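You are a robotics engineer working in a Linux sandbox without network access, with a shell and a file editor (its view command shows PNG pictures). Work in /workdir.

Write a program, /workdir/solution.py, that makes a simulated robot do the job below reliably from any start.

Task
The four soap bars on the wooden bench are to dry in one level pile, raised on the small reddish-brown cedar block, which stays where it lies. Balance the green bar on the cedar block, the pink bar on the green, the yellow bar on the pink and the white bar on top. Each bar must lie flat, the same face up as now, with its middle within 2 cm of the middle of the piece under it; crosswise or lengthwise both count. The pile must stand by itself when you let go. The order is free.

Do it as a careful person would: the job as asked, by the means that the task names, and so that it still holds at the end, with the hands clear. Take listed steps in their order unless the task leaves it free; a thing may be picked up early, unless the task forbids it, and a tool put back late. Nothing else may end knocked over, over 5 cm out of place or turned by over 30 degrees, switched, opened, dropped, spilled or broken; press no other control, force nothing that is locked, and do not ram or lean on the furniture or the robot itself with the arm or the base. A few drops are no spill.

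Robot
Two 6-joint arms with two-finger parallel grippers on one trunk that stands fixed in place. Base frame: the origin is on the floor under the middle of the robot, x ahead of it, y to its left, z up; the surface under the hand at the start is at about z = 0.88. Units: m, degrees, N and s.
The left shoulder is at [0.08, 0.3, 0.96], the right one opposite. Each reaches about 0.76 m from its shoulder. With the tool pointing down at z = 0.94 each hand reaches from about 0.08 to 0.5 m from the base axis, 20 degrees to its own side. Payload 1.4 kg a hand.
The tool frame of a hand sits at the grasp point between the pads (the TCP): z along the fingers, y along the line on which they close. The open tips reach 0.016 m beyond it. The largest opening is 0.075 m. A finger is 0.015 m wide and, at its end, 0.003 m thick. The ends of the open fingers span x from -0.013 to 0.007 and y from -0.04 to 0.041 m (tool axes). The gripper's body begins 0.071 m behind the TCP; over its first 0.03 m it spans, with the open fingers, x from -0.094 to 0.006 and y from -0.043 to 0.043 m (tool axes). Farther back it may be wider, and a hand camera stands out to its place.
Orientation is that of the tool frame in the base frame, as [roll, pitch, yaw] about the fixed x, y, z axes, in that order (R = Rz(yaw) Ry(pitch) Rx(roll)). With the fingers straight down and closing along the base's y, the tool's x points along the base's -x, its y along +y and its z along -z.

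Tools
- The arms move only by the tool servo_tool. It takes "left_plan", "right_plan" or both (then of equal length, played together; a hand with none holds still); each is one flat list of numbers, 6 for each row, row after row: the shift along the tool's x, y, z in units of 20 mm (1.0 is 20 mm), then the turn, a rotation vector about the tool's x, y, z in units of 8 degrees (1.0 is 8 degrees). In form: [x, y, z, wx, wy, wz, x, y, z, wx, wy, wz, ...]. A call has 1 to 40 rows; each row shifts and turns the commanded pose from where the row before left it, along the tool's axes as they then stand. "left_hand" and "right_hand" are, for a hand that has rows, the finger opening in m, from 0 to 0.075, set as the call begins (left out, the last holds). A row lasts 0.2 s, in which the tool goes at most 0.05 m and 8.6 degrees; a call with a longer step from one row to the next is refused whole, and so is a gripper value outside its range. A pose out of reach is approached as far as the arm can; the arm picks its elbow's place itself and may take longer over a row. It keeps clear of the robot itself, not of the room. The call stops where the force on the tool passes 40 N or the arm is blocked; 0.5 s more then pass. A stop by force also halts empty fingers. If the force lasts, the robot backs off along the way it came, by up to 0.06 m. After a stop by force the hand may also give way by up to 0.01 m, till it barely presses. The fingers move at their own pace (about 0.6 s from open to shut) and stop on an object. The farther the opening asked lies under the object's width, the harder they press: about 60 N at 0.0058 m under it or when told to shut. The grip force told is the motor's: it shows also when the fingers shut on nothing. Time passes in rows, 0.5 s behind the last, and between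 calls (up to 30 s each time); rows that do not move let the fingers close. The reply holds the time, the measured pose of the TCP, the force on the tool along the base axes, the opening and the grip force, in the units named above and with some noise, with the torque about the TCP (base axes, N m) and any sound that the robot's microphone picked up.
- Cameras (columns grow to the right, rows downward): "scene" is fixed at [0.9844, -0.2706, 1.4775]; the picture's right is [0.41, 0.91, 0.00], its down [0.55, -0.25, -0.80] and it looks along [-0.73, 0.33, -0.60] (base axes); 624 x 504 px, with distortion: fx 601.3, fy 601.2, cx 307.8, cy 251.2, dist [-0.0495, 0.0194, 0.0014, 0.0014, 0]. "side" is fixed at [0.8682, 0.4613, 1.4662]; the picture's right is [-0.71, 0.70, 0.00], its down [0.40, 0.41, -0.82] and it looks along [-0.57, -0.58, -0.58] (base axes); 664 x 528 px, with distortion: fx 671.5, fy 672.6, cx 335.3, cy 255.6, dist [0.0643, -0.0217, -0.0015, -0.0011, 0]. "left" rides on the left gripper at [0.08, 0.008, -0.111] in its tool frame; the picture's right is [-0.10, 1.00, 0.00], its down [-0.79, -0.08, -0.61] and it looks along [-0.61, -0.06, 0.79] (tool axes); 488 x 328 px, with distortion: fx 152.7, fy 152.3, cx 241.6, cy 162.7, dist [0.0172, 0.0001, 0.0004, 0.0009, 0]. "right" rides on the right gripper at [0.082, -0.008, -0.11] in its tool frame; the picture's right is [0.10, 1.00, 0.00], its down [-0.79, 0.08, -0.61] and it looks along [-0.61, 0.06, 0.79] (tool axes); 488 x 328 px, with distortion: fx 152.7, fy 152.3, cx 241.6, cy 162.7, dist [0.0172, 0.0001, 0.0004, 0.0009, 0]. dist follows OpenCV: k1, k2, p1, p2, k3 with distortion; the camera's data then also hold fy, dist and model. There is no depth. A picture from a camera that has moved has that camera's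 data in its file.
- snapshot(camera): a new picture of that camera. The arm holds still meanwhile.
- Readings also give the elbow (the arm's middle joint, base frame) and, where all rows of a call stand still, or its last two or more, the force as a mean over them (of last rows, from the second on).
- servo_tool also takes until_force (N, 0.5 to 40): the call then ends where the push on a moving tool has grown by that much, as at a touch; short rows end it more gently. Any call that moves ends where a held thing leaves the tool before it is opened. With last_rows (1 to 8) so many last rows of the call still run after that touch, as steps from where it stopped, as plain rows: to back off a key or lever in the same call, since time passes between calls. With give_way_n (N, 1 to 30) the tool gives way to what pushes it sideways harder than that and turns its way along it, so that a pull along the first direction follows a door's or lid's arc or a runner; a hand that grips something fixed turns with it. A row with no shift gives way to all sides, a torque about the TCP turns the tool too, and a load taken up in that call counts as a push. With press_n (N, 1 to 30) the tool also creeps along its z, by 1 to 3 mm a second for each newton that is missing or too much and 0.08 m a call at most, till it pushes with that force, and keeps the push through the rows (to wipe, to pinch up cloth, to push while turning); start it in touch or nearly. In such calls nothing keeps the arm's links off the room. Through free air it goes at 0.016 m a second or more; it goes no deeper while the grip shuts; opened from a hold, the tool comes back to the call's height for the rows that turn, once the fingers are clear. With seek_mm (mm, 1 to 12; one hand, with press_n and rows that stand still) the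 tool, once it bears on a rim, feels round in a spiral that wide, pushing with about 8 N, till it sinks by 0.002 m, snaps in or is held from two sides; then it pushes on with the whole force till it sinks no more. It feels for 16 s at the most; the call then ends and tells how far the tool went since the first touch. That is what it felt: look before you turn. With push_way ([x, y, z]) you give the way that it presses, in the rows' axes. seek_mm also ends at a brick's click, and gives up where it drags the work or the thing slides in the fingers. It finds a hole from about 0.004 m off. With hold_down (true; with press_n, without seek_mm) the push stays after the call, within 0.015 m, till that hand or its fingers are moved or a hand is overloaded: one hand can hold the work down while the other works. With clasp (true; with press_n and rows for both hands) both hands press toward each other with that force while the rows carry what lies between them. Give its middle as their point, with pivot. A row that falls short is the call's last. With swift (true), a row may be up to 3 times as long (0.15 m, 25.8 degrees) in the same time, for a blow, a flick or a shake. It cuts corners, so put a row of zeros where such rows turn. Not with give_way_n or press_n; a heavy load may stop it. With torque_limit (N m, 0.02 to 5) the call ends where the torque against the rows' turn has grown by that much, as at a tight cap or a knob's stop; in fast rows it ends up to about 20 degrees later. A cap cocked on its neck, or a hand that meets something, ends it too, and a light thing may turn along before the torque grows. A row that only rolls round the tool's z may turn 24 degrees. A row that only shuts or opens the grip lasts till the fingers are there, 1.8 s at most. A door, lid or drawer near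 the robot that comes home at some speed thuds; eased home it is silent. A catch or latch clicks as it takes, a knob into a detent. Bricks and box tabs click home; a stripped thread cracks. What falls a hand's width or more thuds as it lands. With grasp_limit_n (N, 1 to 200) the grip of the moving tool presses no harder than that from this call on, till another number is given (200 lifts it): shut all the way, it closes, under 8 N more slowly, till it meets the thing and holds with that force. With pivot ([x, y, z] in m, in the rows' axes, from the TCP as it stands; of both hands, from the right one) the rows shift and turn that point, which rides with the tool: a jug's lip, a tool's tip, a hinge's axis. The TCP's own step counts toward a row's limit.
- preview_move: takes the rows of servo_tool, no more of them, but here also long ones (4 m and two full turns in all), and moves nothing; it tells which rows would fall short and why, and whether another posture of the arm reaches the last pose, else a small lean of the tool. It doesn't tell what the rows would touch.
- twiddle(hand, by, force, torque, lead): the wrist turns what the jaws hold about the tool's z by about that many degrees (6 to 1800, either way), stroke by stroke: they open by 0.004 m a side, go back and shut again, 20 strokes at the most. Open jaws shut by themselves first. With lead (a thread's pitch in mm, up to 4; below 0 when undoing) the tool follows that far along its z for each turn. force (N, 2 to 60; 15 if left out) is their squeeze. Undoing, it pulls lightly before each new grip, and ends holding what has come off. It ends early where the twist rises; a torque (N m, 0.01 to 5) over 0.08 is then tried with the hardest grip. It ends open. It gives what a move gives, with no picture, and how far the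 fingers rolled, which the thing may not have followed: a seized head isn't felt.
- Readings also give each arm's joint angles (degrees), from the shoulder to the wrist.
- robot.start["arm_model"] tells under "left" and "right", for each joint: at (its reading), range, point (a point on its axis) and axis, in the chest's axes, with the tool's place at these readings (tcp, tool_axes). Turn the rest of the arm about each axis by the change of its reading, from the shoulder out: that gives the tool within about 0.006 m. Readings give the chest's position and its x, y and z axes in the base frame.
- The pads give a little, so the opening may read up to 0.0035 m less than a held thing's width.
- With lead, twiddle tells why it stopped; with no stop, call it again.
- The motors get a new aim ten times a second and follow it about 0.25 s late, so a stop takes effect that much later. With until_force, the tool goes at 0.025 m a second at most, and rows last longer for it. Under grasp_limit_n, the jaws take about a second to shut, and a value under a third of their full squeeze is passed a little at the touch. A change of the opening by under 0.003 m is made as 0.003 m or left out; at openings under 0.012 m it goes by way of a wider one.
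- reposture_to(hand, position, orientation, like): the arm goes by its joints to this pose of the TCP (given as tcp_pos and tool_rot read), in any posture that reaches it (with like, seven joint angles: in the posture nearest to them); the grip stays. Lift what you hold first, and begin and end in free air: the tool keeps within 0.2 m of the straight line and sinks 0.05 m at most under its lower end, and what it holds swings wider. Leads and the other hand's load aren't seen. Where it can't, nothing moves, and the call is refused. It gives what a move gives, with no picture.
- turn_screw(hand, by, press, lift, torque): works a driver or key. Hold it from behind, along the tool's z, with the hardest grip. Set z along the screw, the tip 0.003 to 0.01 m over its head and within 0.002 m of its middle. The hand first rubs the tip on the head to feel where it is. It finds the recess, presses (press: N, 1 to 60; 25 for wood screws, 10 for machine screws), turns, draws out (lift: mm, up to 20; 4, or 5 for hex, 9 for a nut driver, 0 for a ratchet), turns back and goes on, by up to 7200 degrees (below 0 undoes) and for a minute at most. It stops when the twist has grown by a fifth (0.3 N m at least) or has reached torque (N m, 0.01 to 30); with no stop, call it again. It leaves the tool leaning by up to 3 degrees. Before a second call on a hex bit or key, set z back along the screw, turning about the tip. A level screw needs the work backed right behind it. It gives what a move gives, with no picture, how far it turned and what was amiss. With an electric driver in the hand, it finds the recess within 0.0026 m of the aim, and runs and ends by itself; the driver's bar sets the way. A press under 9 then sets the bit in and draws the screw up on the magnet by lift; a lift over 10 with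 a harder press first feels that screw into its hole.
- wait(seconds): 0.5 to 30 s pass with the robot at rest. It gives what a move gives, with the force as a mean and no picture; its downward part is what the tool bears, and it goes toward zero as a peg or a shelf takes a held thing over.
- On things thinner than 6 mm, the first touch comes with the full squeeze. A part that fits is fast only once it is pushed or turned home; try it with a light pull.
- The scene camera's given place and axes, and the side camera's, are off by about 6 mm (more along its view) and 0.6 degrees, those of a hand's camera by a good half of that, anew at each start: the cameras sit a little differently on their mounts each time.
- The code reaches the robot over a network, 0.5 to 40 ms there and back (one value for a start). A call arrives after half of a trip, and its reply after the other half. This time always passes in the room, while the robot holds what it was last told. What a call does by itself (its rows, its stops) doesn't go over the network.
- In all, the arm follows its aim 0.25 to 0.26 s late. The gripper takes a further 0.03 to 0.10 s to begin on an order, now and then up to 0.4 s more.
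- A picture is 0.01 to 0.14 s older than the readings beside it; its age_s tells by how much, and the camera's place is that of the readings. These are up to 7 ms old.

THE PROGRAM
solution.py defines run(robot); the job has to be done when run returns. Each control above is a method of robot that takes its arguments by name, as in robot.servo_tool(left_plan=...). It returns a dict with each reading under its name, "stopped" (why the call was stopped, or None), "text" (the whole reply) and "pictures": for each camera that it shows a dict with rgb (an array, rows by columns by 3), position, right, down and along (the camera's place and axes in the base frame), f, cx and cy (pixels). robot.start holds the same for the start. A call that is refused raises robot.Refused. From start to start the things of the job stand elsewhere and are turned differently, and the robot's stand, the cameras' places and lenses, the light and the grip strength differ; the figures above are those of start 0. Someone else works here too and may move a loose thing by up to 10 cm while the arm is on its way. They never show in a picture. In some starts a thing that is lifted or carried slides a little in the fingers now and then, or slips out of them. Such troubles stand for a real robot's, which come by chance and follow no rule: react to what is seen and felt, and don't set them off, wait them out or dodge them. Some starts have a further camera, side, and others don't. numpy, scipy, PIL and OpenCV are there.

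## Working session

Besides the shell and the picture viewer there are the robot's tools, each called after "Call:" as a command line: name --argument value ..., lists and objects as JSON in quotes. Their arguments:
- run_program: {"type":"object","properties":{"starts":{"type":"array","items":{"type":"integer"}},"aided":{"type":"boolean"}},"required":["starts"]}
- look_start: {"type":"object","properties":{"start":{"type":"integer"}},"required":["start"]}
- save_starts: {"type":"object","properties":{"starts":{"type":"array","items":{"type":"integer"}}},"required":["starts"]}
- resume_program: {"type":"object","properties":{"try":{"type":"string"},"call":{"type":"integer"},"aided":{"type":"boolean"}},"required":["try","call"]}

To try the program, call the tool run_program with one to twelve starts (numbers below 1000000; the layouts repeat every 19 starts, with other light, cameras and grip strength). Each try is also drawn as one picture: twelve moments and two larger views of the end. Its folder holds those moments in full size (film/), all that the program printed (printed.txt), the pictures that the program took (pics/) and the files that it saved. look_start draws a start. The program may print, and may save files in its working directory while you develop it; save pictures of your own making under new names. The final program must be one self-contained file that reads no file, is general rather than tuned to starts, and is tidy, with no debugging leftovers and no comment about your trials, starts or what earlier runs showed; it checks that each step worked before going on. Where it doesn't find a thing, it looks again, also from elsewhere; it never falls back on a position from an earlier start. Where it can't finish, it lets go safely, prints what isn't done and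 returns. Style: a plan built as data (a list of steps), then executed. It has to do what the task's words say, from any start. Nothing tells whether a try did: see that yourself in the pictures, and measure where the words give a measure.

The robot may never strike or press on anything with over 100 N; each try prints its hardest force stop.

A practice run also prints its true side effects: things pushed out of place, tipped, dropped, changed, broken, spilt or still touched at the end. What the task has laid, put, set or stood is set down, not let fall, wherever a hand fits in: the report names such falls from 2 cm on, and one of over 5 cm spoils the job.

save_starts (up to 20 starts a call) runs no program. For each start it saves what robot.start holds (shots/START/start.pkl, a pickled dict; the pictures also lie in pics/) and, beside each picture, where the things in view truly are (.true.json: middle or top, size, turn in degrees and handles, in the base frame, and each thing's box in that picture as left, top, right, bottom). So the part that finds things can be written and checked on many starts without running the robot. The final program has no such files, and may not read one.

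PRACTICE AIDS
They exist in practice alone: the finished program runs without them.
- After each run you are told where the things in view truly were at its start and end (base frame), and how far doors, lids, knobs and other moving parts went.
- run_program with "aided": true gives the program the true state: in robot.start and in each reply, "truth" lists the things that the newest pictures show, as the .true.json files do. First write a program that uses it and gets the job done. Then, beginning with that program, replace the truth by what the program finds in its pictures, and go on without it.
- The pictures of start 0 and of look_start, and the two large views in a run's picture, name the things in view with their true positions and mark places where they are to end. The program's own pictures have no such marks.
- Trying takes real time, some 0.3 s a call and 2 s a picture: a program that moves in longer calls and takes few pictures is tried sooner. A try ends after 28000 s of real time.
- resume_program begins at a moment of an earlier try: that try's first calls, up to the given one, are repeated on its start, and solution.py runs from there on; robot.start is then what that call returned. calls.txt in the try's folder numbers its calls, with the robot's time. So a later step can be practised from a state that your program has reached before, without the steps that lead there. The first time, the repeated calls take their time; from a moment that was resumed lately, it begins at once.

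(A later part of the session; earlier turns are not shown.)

View /workdir/m.png

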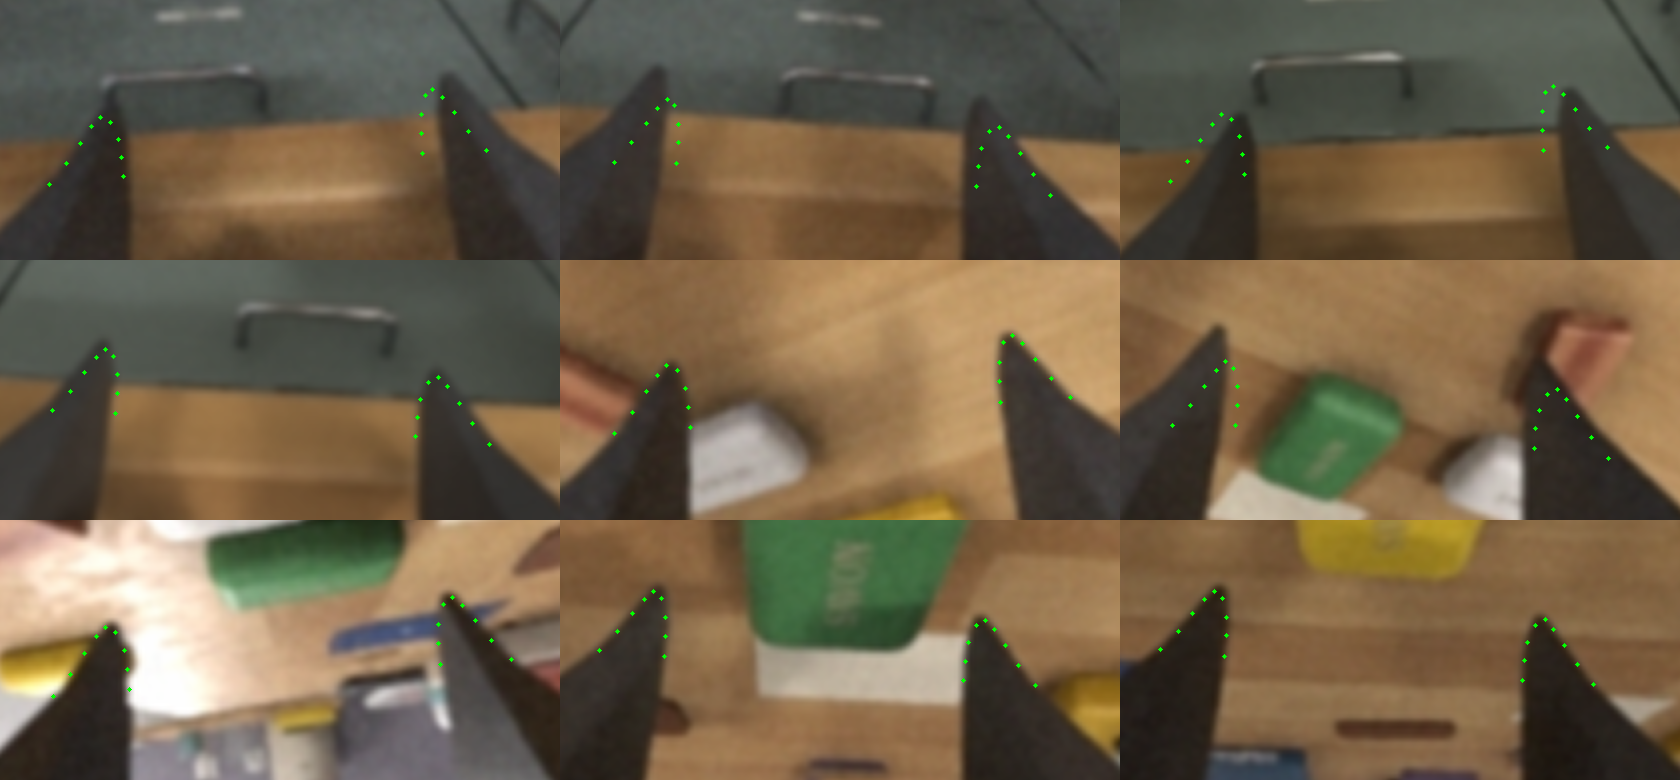

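```bash
cd /workdir && cat build.sh && wc -l src/* && cat src/a_geom.py src/b_see.py
```

```text
#!/bin/bash
cd /workdir
cat src/[a-f]_*.py > final.py
if [ "$1" = final ]; then cp final.py solution.py; else cat final.py src/z_debug.py > solution.py; fi
python3 -c "exec(open('solution.py').read())" && wc -l solution.py
  208 src/a_geom.py
  285 src/b_see.py
  280 src/c_world.py
  242 src/d_plan.py
  121 src/e_arm.py
  224 src/f_work.py
   96 src/z_debug.py
 1456 total
"""Pile four soap bars on the cedar block.

The hand readings are off by some degrees, so one filter fits the pieces, the
cameras and the arms' joint offsets to the outlines that the cameras see.  A plan
is a list of moves, each taking one bar with one grip to one place; it is made
anew from the pictures whenever a move has ended otherwise than planned.
"""
import copy
import functools
import itertools
from dataclasses import dataclass

import cv2
import numpy as np
from numpy.linalg import inv, norm
from scipy.spatial.transform import Rotation

BENCH = 0.88
BLOCK = "cedar"
BARS = ("green", "pink", "yellow", "white")
PIECES = (BLOCK,) + BARS
HALF = {name: np.array([0.040, 0.026, 0.013]) for name in BARS}
HALF[BLOCK] = np.array([0.030, 0.018, 0.008])
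ROUNDING = {name: 0.003 if name == BLOCK else 0.010 for name in PIECES}
HANDS = {"left": 1, "right": -1}
WIDE_OPEN = 0.075
DEG = np.pi / 180


class Setback(Exception):
    """A step did not go as planned."""


# ---------------------------------------------------------------- geometry

def frame(rotation=np.eye(3), origin=(0, 0, 0)):
    pose = np.eye(4)
    pose[:3, :3], pose[:3, 3] = rotation, origin
    return pose


def shift(x=0.0, y=0.0, z=0.0):
    return frame(origin=(x, y, z))


def twist(step):
    return frame(Rotation.from_rotvec(step[3:]).as_matrix(), step[:3])


def untwist(pose):
    return np.r_[pose[:3, 3], Rotation.from_matrix(pose[:3, :3]).as_rotvec()]


def rot_x(angle):
    c, s = np.cos(angle), np.sin(angle)
    return np.array([[1, 0, 0], [0, c, -s], [0, s, c]])


def rot_y(angle):
    c, s = np.cos(angle), np.sin(angle)
    return np.array([[c, 0, s], [0, 1, 0], [-s, 0, c]])


def rot_z(angle):
    c, s = np.cos(angle), np.sin(angle)
    return np.array([[c, -s, 0], [s, c, 0], [0, 0, 1]])


def carry(pose, points):
    return points @ pose[:3, :3].T + pose[:3, 3]


def local(pose, points):
    return (points - pose[:3, 3]) @ pose[:3, :3]


def yaw_of(pose):
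    return np.arctan2(pose[1, 0], pose[0, 0])


def slant_of(pose):
    return np.arccos(min(1.0, abs(pose[2, 2])))


def apart(one, other):
    return norm(one[:2, 3] - other[:2, 3])


def lying(name, x, y, yaw, floor=BENCH):
    return frame(rot_z(yaw), (x, y, floor + HALF[name][2]))


def top_of(name, pose):
    return pose[2, 3] + HALF[name][2]


def box(xs, ys, zs):
    return np.array(list(itertools.product(xs, ys, zs)), float)


def distance_to(name, pose, points):
    """Signed distance of points from a piece, which is a rounded box."""
    beyond = np.abs(local(pose, points)) - HALF[name] + ROUNDING[name]
    return norm(np.maximum(beyond, 0), axis=-1) + np.minimum(beyond.max(-1), 0) - ROUNDING[name]


def gap_to(name, pose, points):
    """The least distance of points from a piece and from the space under it."""
    lifted = np.c_[points[:, :2], np.maximum(points[:, 2], pose[2, 3])]
    return distance_to(name, pose, lifted).min()


def corners(name, pose):
    return carry(pose, box(*np.outer(HALF[name], (-1, 1))))


def underside(name):
    """Points under a piece's outline, in its own frame."""
    x, y, z = HALF[name]
    points = box(np.linspace(-x, x, 7), np.linspace(-y, y, 5), (-z,))
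    points[(np.abs(points) > HALF[name] - 1e-6).all(1), :2] *= 0.91
    return points


def rests_on(name, pose, other, other_pose):
    return (pose[2, 3] > top_of(other, other_pose)
            and gap_to(other, other_pose, carry(pose, underside(name))) < 0.006)


# ---------------------------------------------------------------- the arms

UPPER_ARM, FOREARM, WRIST_LINK = 0.264, 0.2522, 0.074
SHOULDER_OUT, ELBOW_STRAIGHT = 0.02, 13.76 * DEG
WRIST_IN_TOOL = np.array([-0.044, 0, -0.1663])
JOINT_LOW = np.array([-100, -60, 26, -82, -75, -112]) * DEG
JOINT_HIGH = np.array([100, 112, 150, 82, 75, 112]) * DEG
# Cuts across a finger: z, x from, x to, thickness.
FINGER = ((0.016, -0.008, 0.006, 0.003), (0.008, -0.014, 0.007, 0.004),
          (-0.003, -0.021, 0.007, 0.005), (-0.015, -0.029, 0.007, 0.008),
          (-0.027, -0.035, 0.007, 0.013), (-0.041, -0.045, 0.007, 0.019),
          (-0.055, -0.055, 0.007, 0.026))
PALM = box(np.linspace(-0.094, 0.007, 5), np.linspace(-0.07, 0.07, 7), (-0.055, -0.085))
RACKS = box((-0.094, -0.065), (-0.095, 0.095), (-0.06, -0.08))
CAMERA = box((-0.013, 0.013), (-0.02, 0, 0.02), (-0.013, 0, 0.013)) @ rot_y(38 * DEG) + (0.087, 0, -0.12)
STALK = box(np.linspace(0, 0.07, 5), (-0.012, 0.012), (-0.11, -0.13))
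HOUSING = box((-0.08, -0.044, -0.008), (-0.035, 0, 0.035), (-0.11, -0.14, -0.17, -0.2))
# The rim of a finger as the hand's camera sees it, y counted from the pad.
FINGER_RIM = 0.001 * np.array([(-13, 0, 10), (-9, 0, 13.5), (-5, 0, 16), (0, 0, 16.5), (6, 1, 15), (6, 2.3, 12),
                               (6, 3.5, 7), (6, 4.5, -1), (6, 5.8, -8), (6, 7.8, -15)])


def arm_base(hand):
    return np.array([0.06, 0.3 * HANDS[hand], 0.96])


def chain(hand, q):
    """The tool's pose, and a point on each joint's axis with that axis."""
    swing = rot_z(q[0])
    pitched = swing @ rot_y(q[1] + q[2] + q[3])
    tool = pitched @ rot_x(q[4]) @ rot_z(q[5])
    shoulder = arm_base(hand) + SHOULDER_OUT * swing[:, 0]
    elbow = shoulder + UPPER_ARM * swing @ rot_y(q[1])[:, 2]
    bend = elbow + FOREARM * swing @ rot_y(q[1] + q[2] - ELBOW_STRAIGHT)[:, 2]
    wrist = bend + WRIST_LINK * pitched[:, 2]
    points = np.array([arm_base(hand), shoulder, elbow, bend, wrist, wrist])
    axes = np.array([swing[:, 2], *[swing[:, 1]] * 3, pitched[:, 0], tool[:, 2]])
    return frame(tool, wrist - tool @ WRIST_IN_TOOL), points, axes


def forward(hand, q):
    return chain(hand, q)[0]


def inverse(hand, tool):
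    """Joint angles for a tool pose; beyond reach the elbow comes out straight."""
    wrist = carry(tool, WRIST_IN_TOOL) - arm_base(hand)
    swing = np.arctan2(wrist[1], wrist[0])
    axes = rot_z(-swing) @ tool[:3, :3]
    pitch = np.arctan2(axes[0, 2], axes[2, 2]) % (2 * np.pi)
    out = np.hypot(wrist[0], wrist[1]) - SHOULDER_OUT - WRIST_LINK * np.sin(pitch)
    up = wrist[2] - WRIST_LINK * np.cos(pitch)
    cosine = (out ** 2 + up ** 2 - UPPER_ARM ** 2 - FOREARM ** 2) / (2 * UPPER_ARM * FOREARM)
    bend = np.arccos(min(1.0, max(-1.0, cosine)))
    shoulder = np.arctan2(out, up) - np.arctan2(FOREARM * np.sin(bend), UPPER_ARM + FOREARM * np.cos(bend))
    elbow = bend + ELBOW_STRAIGHT
    return np.array([swing, shoulder, elbow, pitch - shoulder - elbow,
                     np.arcsin(-axes[1, 2]), np.arctan2(axes[1, 0], axes[1, 1])])


def raised(hand, q, height):
    """The posture in which the shoulder alone has lifted the tool by about that height."""
    tool, points, _ = chain(hand, q)
    return q - np.eye(6)[1] * height / norm(tool[:2, 3] - points[1, :2])


def finger_points(opening, side):
    return np.vstack([box(np.linspace(x0, x1, 3), side * (opening / 2 + np.array([0, thick])), (z,))
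                      for z, x0, x1, thick in FINGER])


@functools.lru_cache(maxsize=None)
def hand_points(opening):
    return np.vstack([finger_points(opening, 1), finger_points(opening, -1), PALM, RACKS, CAMERA, STALK, HOUSING])


def pointing(yaw, tilt, lean=0.0):
    """Tool axes: down, the tips swung forward by tilt and sideways by lean."""
    return rot_z(yaw) @ rot_x(lean) @ rot_y(np.pi - tilt)


# ---------------------------------------------------------------- pictures

def soft(value, width):
    return 0.5 + 0.5 * np.tanh(value / (2 * width))


def camera_pose(picture):
    axes = np.array([picture["right"], picture["down"], picture["along"]]).T
    return frame(Rotation.from_matrix(axes).as_matrix(), picture["position"])


class View:
    """One picture, with maps that tell how much each pixel looks like each piece."""

    def __init__(self, camera, picture):
        self.camera = camera
        self.focal = np.array([picture["f"], picture.get("fy", picture["f"])])
        self.centre = np.array([picture["cx"], picture["cy"]])
        self.lens = picture.get("dist", np.zeros(5))
        self.pose = self.told = camera_pose(picture)
        self.rgb = cv2.GaussianBlur(np.asarray(picture["rgb"], np.float32), (0, 0), 0.7)
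        self.size = np.array(self.rgb.shape[1::-1])
        self.robot = np.zeros(self.rgb.shape[:2], np.float32)

        logs = np.log(self.rgb + 6)
        red, blue = logs[..., 0] - logs[..., 1], logs[..., 2] - logs[..., 1]
        magenta, warm, light = 0.86 * red + 0.51 * blue, 0.51 * red - 0.86 * blue, logs.mean(2)
        wood = self.bench_pixels() & (np.abs(magenta) < 0.15) & (warm > 0.2) & (light > 3.8)
        if wood.sum() > 200:
            magenta, warm = magenta - np.median(magenta[wood]), warm - np.median(warm[wood]) + 0.43
        light = light - np.median(light[wood] if wood.sum() > 200 else light)
        self.tones = np.dstack([magenta, 0.7 * warm, 0.25 * light])
        lit, redness = soft(light + 1.7, 0.1), 0.86 * magenta + 0.51 * warm
        pinkness = magenta - 0.45 * warm
        self.likeness = {
            "green": soft(-magenta - 0.2, 0.04) * soft(-redness, 0.03) * lit,
            "yellow": soft(-magenta - 0.13, 0.03) * soft(redness - 0.02, 0.03) * soft(warm - 0.55, 0.06) * lit,
            "pink": soft(magenta - 0.16, 0.03) * soft(pinkness - 0.12, 0.03) * lit,
            "white": soft(0.28 - warm, 0.03) * soft(0.12 - np.abs(magenta), 0.02) * soft(light + 0.6, 0.08),
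            BLOCK: soft(magenta - 0.1, 0.02) * soft(0.2 - pinkness, 0.03) * lit,
            "wood": soft(0.12 - np.abs(magenta), 0.02) * soft(warm - 0.22, 0.03) * lit,
            "finger": soft(-0.6 - light, 0.1)}
        self.bright = soft(light - 0.2, 0.08)

    def bench_pixels(self):
        """Pixels that look at the bench before the robot."""
        columns, rows = np.meshgrid(*((np.arange(n) - c) / f for n, c, f in zip(self.size, self.centre, self.focal)))
        rays = np.dstack([columns, rows, np.ones_like(rows)]) @ self.told[:3, :3].T
        hits = self.told[:3, 3] + rays * ((BENCH - self.told[2, 3]) / np.minimum(rays[..., 2:], -1e-6))
        return (np.abs(hits[..., 0] - 0.55) < 0.18) & (np.abs(hits[..., 1]) < 0.45)

    def project(self, points):
        """Pixels of points, and whether they are in the picture."""
        seen = local(self.pose, points)
        flat = seen[..., :2] / np.maximum(seen[..., 2:], 1e-3)
        x, y = np.moveaxis(np.clip(flat, -4, 4), -1, 0)
        k1, k2, p1, p2, k3 = self.lens
        r2 = np.minimum(x * x + y * y, 4)
        gain = 1 + r2 * (k1 + r2 * (k2 + r2 * k3))
        pixels = np.stack([x * gain + 2 * p1 * x * y + p2 * (r2 + 2 * x * x),
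                           y * gain + 2 * p2 * x * y + p1 * (r2 + 2 * y * y)], -1) * self.focal + self.centre
        return pixels, (seen[..., 2] > 0.01) & ((pixels > 1) & (pixels < self.size - 2)).all(-1)

    @staticmethod
    def sample(image, pixels):
        return cv2.remap(image, pixels.astype(np.float32), None, cv2.INTER_LINEAR, borderMode=cv2.BORDER_REPLICATE)

    def mask_of(self, parts):
        """The pixels covered by convex parts, each given by points."""
        mask = np.zeros(self.rgb.shape[:2], np.uint8)
        for points in parts:
            if local(self.pose, points)[:, 2].min() > 0.005:
                cv2.fillConvexPoly(mask, cv2.convexHull(self.project(points)[0].round().astype(np.int32)), 1)
        return cv2.dilate(mask, np.ones((5, 5), np.uint8)).astype(np.float32)

    def sight_of(self, points, name, others):
        """Pixels of points on a piece, and which of them neither the robot nor another piece hides."""
        pixels, shown = self.project(points)
        shown &= self.sample(self.robot, pixels[None])[0] < 0.5
        eye = self.pose[:3, 3]
        length = norm(points - eye, axis=1, keepdims=True)
        rays = (points - eye) / length
        for other in others.keys() - {name}:
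            depths = rays @ (others[other][:3, 3] - eye)[:, None] + np.linspace(-0.045, 0.045, 13)
            on_rays = eye + rays[:, None] * np.minimum(depths, length - 0.004)[..., None]
            shown &= distance_to(other, others[other], on_rays).min(1) > length[:, 0] / self.focal[0]
        return pixels, shown

    def metres_per_pixel(self, points, normals, tangents):
        here, across, along = (self.project(points + 1e-4 * step)[0] for step in (0, normals, tangents))
        across, along = across - here, along - here
        width = np.abs(across[:, 0] * along[:, 1] - across[:, 1] * along[:, 0]) / (norm(along, axis=1) + 1e-12)
        return 1e-4 / np.maximum(width, 1e-3)

    def profiles(self, points, normals, scale, reach):
        """Pixels on lines across an outline, in half-pixel steps from inside to outside."""
        steps = np.arange(-reach - 3, reach + 3.1, 0.5)
        return (steps, *self.project(points[:, None] + normals[:, None] * (scale[:, None] * steps)[..., None]))


def halfway(colours, steps, index):
    """Where each colour profile changes from inside to outside, near the given index."""
    window = colours[np.arange(len(index))[:, None], index[:, None] + np.arange(-4, 5)]
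    inside, outside = window[:, :1], window[:, -1:]
    share = ((window - outside) * (inside - outside)).sum(2) / (((inside - outside) ** 2).sum(2) + 1e-6)
    return steps[index - 4] + 0.5 * (np.clip(share, 0, 1).sum(1) - 0.5)


class Outline:
    """A piece's expected outline in a view, and how far off it the real edge lies."""
    COUNT = 64

    def __init__(self, view, name, pose, others):
        self.view, self.name, self.mask = view, name, view.robot
        eye = view.pose[:3, 3]
        self.points, self.normals = self.rim(eye, name, pose)
        tangents = np.cross(self.normals, self.points - eye)
        self.scale = np.maximum(view.metres_per_pixel(self.points, self.normals, tangents), 0.001)
        pixels, self.open = view.sight_of(self.points, name, others)
        self.weight = np.minimum(1, norm(pixels - np.roll(pixels, 1, 0), axis=1) / 3)

    def rim(self, eye, name, pose):
        core, radius, axes = HALF[name] - ROUNDING[name], ROUNDING[name], pose[:3, :3]
        distance = norm(pose[:3, 3] - eye)
        sight = (pose[:3, 3] - eye) / distance
        across = np.linalg.svd(sight[None])[2][1]
        angles = np.linspace(0, 2 * np.pi, 145)[:, None]
        normals = ring = np.cos(angles) * across + np.sin(angles) * np.cross(sight, across)
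        for _ in range(6):
            sine = np.minimum((np.abs(normals @ axes) @ core + radius) / distance, 0.95)[:, None]
            normals = np.sqrt(1 - sine ** 2) * ring - sine * sight
        points = carry(pose, np.sign(normals @ axes) * core) + radius * normals
        rays = (points - eye) / norm(points - eye, axis=1, keepdims=True)
        arc = np.r_[0, np.cumsum(norm(np.diff(rays, axis=0), axis=1))]
        even = (np.arange(self.COUNT) + 0.5) / self.COUNT * arc[-1]
        both = np.stack([np.interp(even, arc, column) for column in np.c_[points, normals].T], 1)
        return both[:, :3], both[:, 3:] / norm(both[:, 3:], axis=1, keepdims=True)

    def search(self, reach):
        """Offsets of the edge in pixels, where the piece's colour ends, and which were found."""
        steps, pixels, inside = self.view.profiles(self.points, self.normals, self.scale, reach)
        total = np.cumsum(self.view.sample(self.view.likeness[self.name], pixels), 1)
        drop = (2 * total[:, 6:-6] - total[:, :-12] - total[:, 12:]) / 6 * np.exp(-0.3 * (steps[6:-6] / reach) ** 2)
        rows, best = np.arange(len(drop)), drop.argmax(1)
        free = self.view.sample(self.mask, pixels)[rows, best + 6] < 0.5
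        found = self.open & free & (drop[rows, best] > 0.25) & inside[rows, best] & inside[rows, best + 12]
        return steps[best + 6] + 0.25, found

    def refine(self):
        """The same to a fraction of a pixel, for an outline that nearly fits."""
        steps, pixels, inside = self.view.profiles(self.points, self.normals, self.scale, 2)
        like, tones = self.view.sample(self.view.likeness[self.name], pixels), self.view.sample(self.view.tones, pixels)
        contrast = norm(tones[:, 7:-5] - tones[:, 5:-7], axis=2)
        within = np.maximum(like[:, 2:-10], like[:, :-12])
        rows, best = np.arange(len(like)), (contrast * (0.15 + within) * (1.2 - like[:, 10:-2])).argmax(1)
        found = self.open & (contrast[rows, best] > 0.03) & (within[rows, best] > 0.3) & inside.all(1)
        return halfway(self.view.sample(self.view.rgb, pixels), steps, best + 6), found

    def measure(self, reach):
        return self.search(reach) if reach > 2 else self.refine()

    def grade(self):
        """How much of the outline is in sight, and the share of that which fits."""
        offsets, found = self.refine()
        return self.open.mean(), (found & (np.abs(offsets) < 1.2)).sum() / max(1, self.open.sum())

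    def lever(self, pose):
        """Outward shift of the outline, in pixels, per small move of the given frame."""
        return np.c_[self.normals @ pose[:3, :3],
                     np.cross(self.points - pose[:3, 3], self.normals) @ pose[:3, :3]] / self.scale[:, None]

    def joint_lever(self, points, axes):
        return (np.cross(self.points[:, None] - points, self.normals[:, None]) * axes).sum(2) / self.scale[:, None]


class FingerOutline(Outline):
    """The rims of the dark, open fingers, which show how the hand's camera sits."""

    def __init__(self, view, tool, opening):
        self.view, self.name, self.mask = view, "finger", np.zeros_like(view.robot)
        points, normals = [], []
        for side in (1, -1):
            rim = carry(tool, (FINGER_RIM + (0, opening / 2, 0)) * (1, side, 1))
            points.append((rim[1:] + rim[:-1]) / 2)
            normals.append(side * np.cross(np.diff(rim, axis=0), points[-1] - view.pose[:3, 3]))
        self.points, self.normals = np.vstack(points), np.vstack(normals)
        self.normals /= norm(self.normals, axis=1, keepdims=True)
        tangents = np.cross(self.normals, self.points - view.pose[:3, 3])
        self.scale = view.metres_per_pixel(self.points, self.normals, tangents)
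        self.open, self.weight = view.project(self.points)[1], np.full(len(self.points), 3.0)

    def best_seat(self):
        """The shift of the camera that best lays the rims on dark edges, and the share that then lie on one."""
        shifts = 0.001 * box(np.arange(-12, 13), np.arange(-12, 13), np.arange(-14, 15, 2))
        points = self.points - (shifts @ self.view.pose[:3, :3].T)[:, None]
        inner, outer = (self.view.sample(self.view.tones[..., 2], self.view.project(points + side * step)[0])
                        for step in [1.5 * self.normals * self.scale[:, None]] for side in (-1, 1))
        scores = np.clip((outer - inner) / 0.18, -0.5, 1).mean(1)
        best = (scores - 0.1 * (norm(shifts, axis=1) / 0.012) ** 2).argmax()
        return shifts[best], scores[best]


def robust_step(levers, offsets, weights, prior, moved, reach):
    """A least-squares step that discounts stray edges, and the information after it."""
    step = np.zeros(len(prior))
    for slack in (2, 2, 1, 1, 1):
        spread = np.maximum(0.8, slack * reach / 3)
        weight = weights / (1 + ((offsets - levers @ step) / spread) ** 2) ** 2 / (0.7 * np.sqrt(spread))
        information = prior + levers.T @ (levers * weight[:, None])
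        step = np.linalg.solve(information, levers.T @ (weight * offsets) - prior @ moved)
    return step, information


BENCH_GRID = np.stack(np.meshgrid(np.arange(0.28, 0.78, 0.004), np.arange(-0.48, 0.48, 0.004), indexing="ij"), -1)


def top_view(view, image, height, mask):
    """An image laid out over BENCH_GRID at a height, and where the view shows that."""
    pixels, inside = view.project(np.dstack([BENCH_GRID, np.full(BENCH_GRID.shape[:2], height)]))
    shown = (inside & (view.sample(mask, pixels) < 0.5)).astype(np.float32)
    return view.sample(image, pixels) * shown, shown


def colour_spots(view, name, height, count=4):
    """Places where a patch of about the piece's size has its colour."""
    emphasis = 0.5 + 0.5 * view.bright if name == "white" else 1
    likeness, _ = top_view(view, view.likeness[name] * emphasis, height, view.robot)
    radius = 0.004 * np.hypot(*np.mgrid[-18:19, -18:19])
    middle, ring = radius < 0.85 * HALF[name][1], np.abs(radius - HALF[name][0] - 0.022) < 0.008
    response = cv2.filter2D(likeness, -1, (middle / middle.sum() - 0.7 * ring / ring.sum()).astype(np.float32))
    response = cv2.GaussianBlur(response, (0, 0), 2)
    for _ in range(count):
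        if response.max() > 0.2:
            spot = BENCH_GRID[np.unravel_index(response.argmax(), response.shape)]
            response[norm(BENCH_GRID - spot, axis=2) < 0.045] = 0
            yield spot


def fit_piece(view, name, pose, others, spread):
    """Move a piece alone till its outline fits."""
    prior = np.diag(np.asarray(spread, float) ** -2)
    start = pose
    for reach in (12, 9, 6, 4, 3, 2, 2):
        outline = Outline(view, name, pose, others)
        offsets, found = outline.measure(reach)
        step, _ = robust_step(outline.lever(pose)[found], offsets[found], outline.weight[found],
                              prior, untwist(inv(start) @ pose), reach)
        pose = pose @ twist(step)
    return pose


def filling(view, name, pose, others, kind):
    """How much the top face of a piece at a pose looks like a kind of thing, or None if it is hidden."""
    face = carry(pose, box(*(np.linspace(-0.7, 0.7, 5) * half for half in HALF[name][:2]), HALF[name][2:]))
    pixels, shown = view.sight_of(face, name, others)
    return view.sample(view.likeness[kind], pixels[None])[0][shown].mean() if shown.sum() >= 8 else None


def merit(view, name, pose, others):
    """How well a pose explains the picture: the edges fit, and the colour fills it and ends there."""
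    outline = Outline(view, name, pose, others)
    sight, fit = outline.grade()
    if sight < 0.45:
        return 0.0
    around = view.project((outline.points + outline.normals * 4 * outline.scale[:, None])[outline.open])[0]
    spill = view.sample(view.likeness[name], around[None]).mean()
    filled = filling(view, name, pose, others, name)
    return fit * (1 if filled is None else min(1, filled / 0.7)) * (1 - 0.4 * spill) * (0.8 + 0.2 * sight)


def possible(name, pose, others):
    """Whether a piece can lie there: in no other one, and on the bench or on a piece."""
    middle = carry(pose, underside(name) * (0.85, 0.8, 0))
    return (all(distance_to(other, place, middle).min() > 0 for other, place in others.items())
            and (corners(name, pose)[:, 2].min() < BENCH + 0.004
                 or any(rests_on(name, pose, other, place) for other, place in others.items())))


def candidates(view, name, others):
    """Poses of a piece lying flat on the bench that fit patches of its colour anywhere in the view."""
    for x, y in colour_spots(view, name, BENCH + HALF[name][2]):
        for yaw in np.arange(4) * 45 * DEG:
            yield fit_piece(view, name, lying(name, x, y, yaw), others, (0.03, 0.03, 1e-5, 1e-4, 1e-4, 1))
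```

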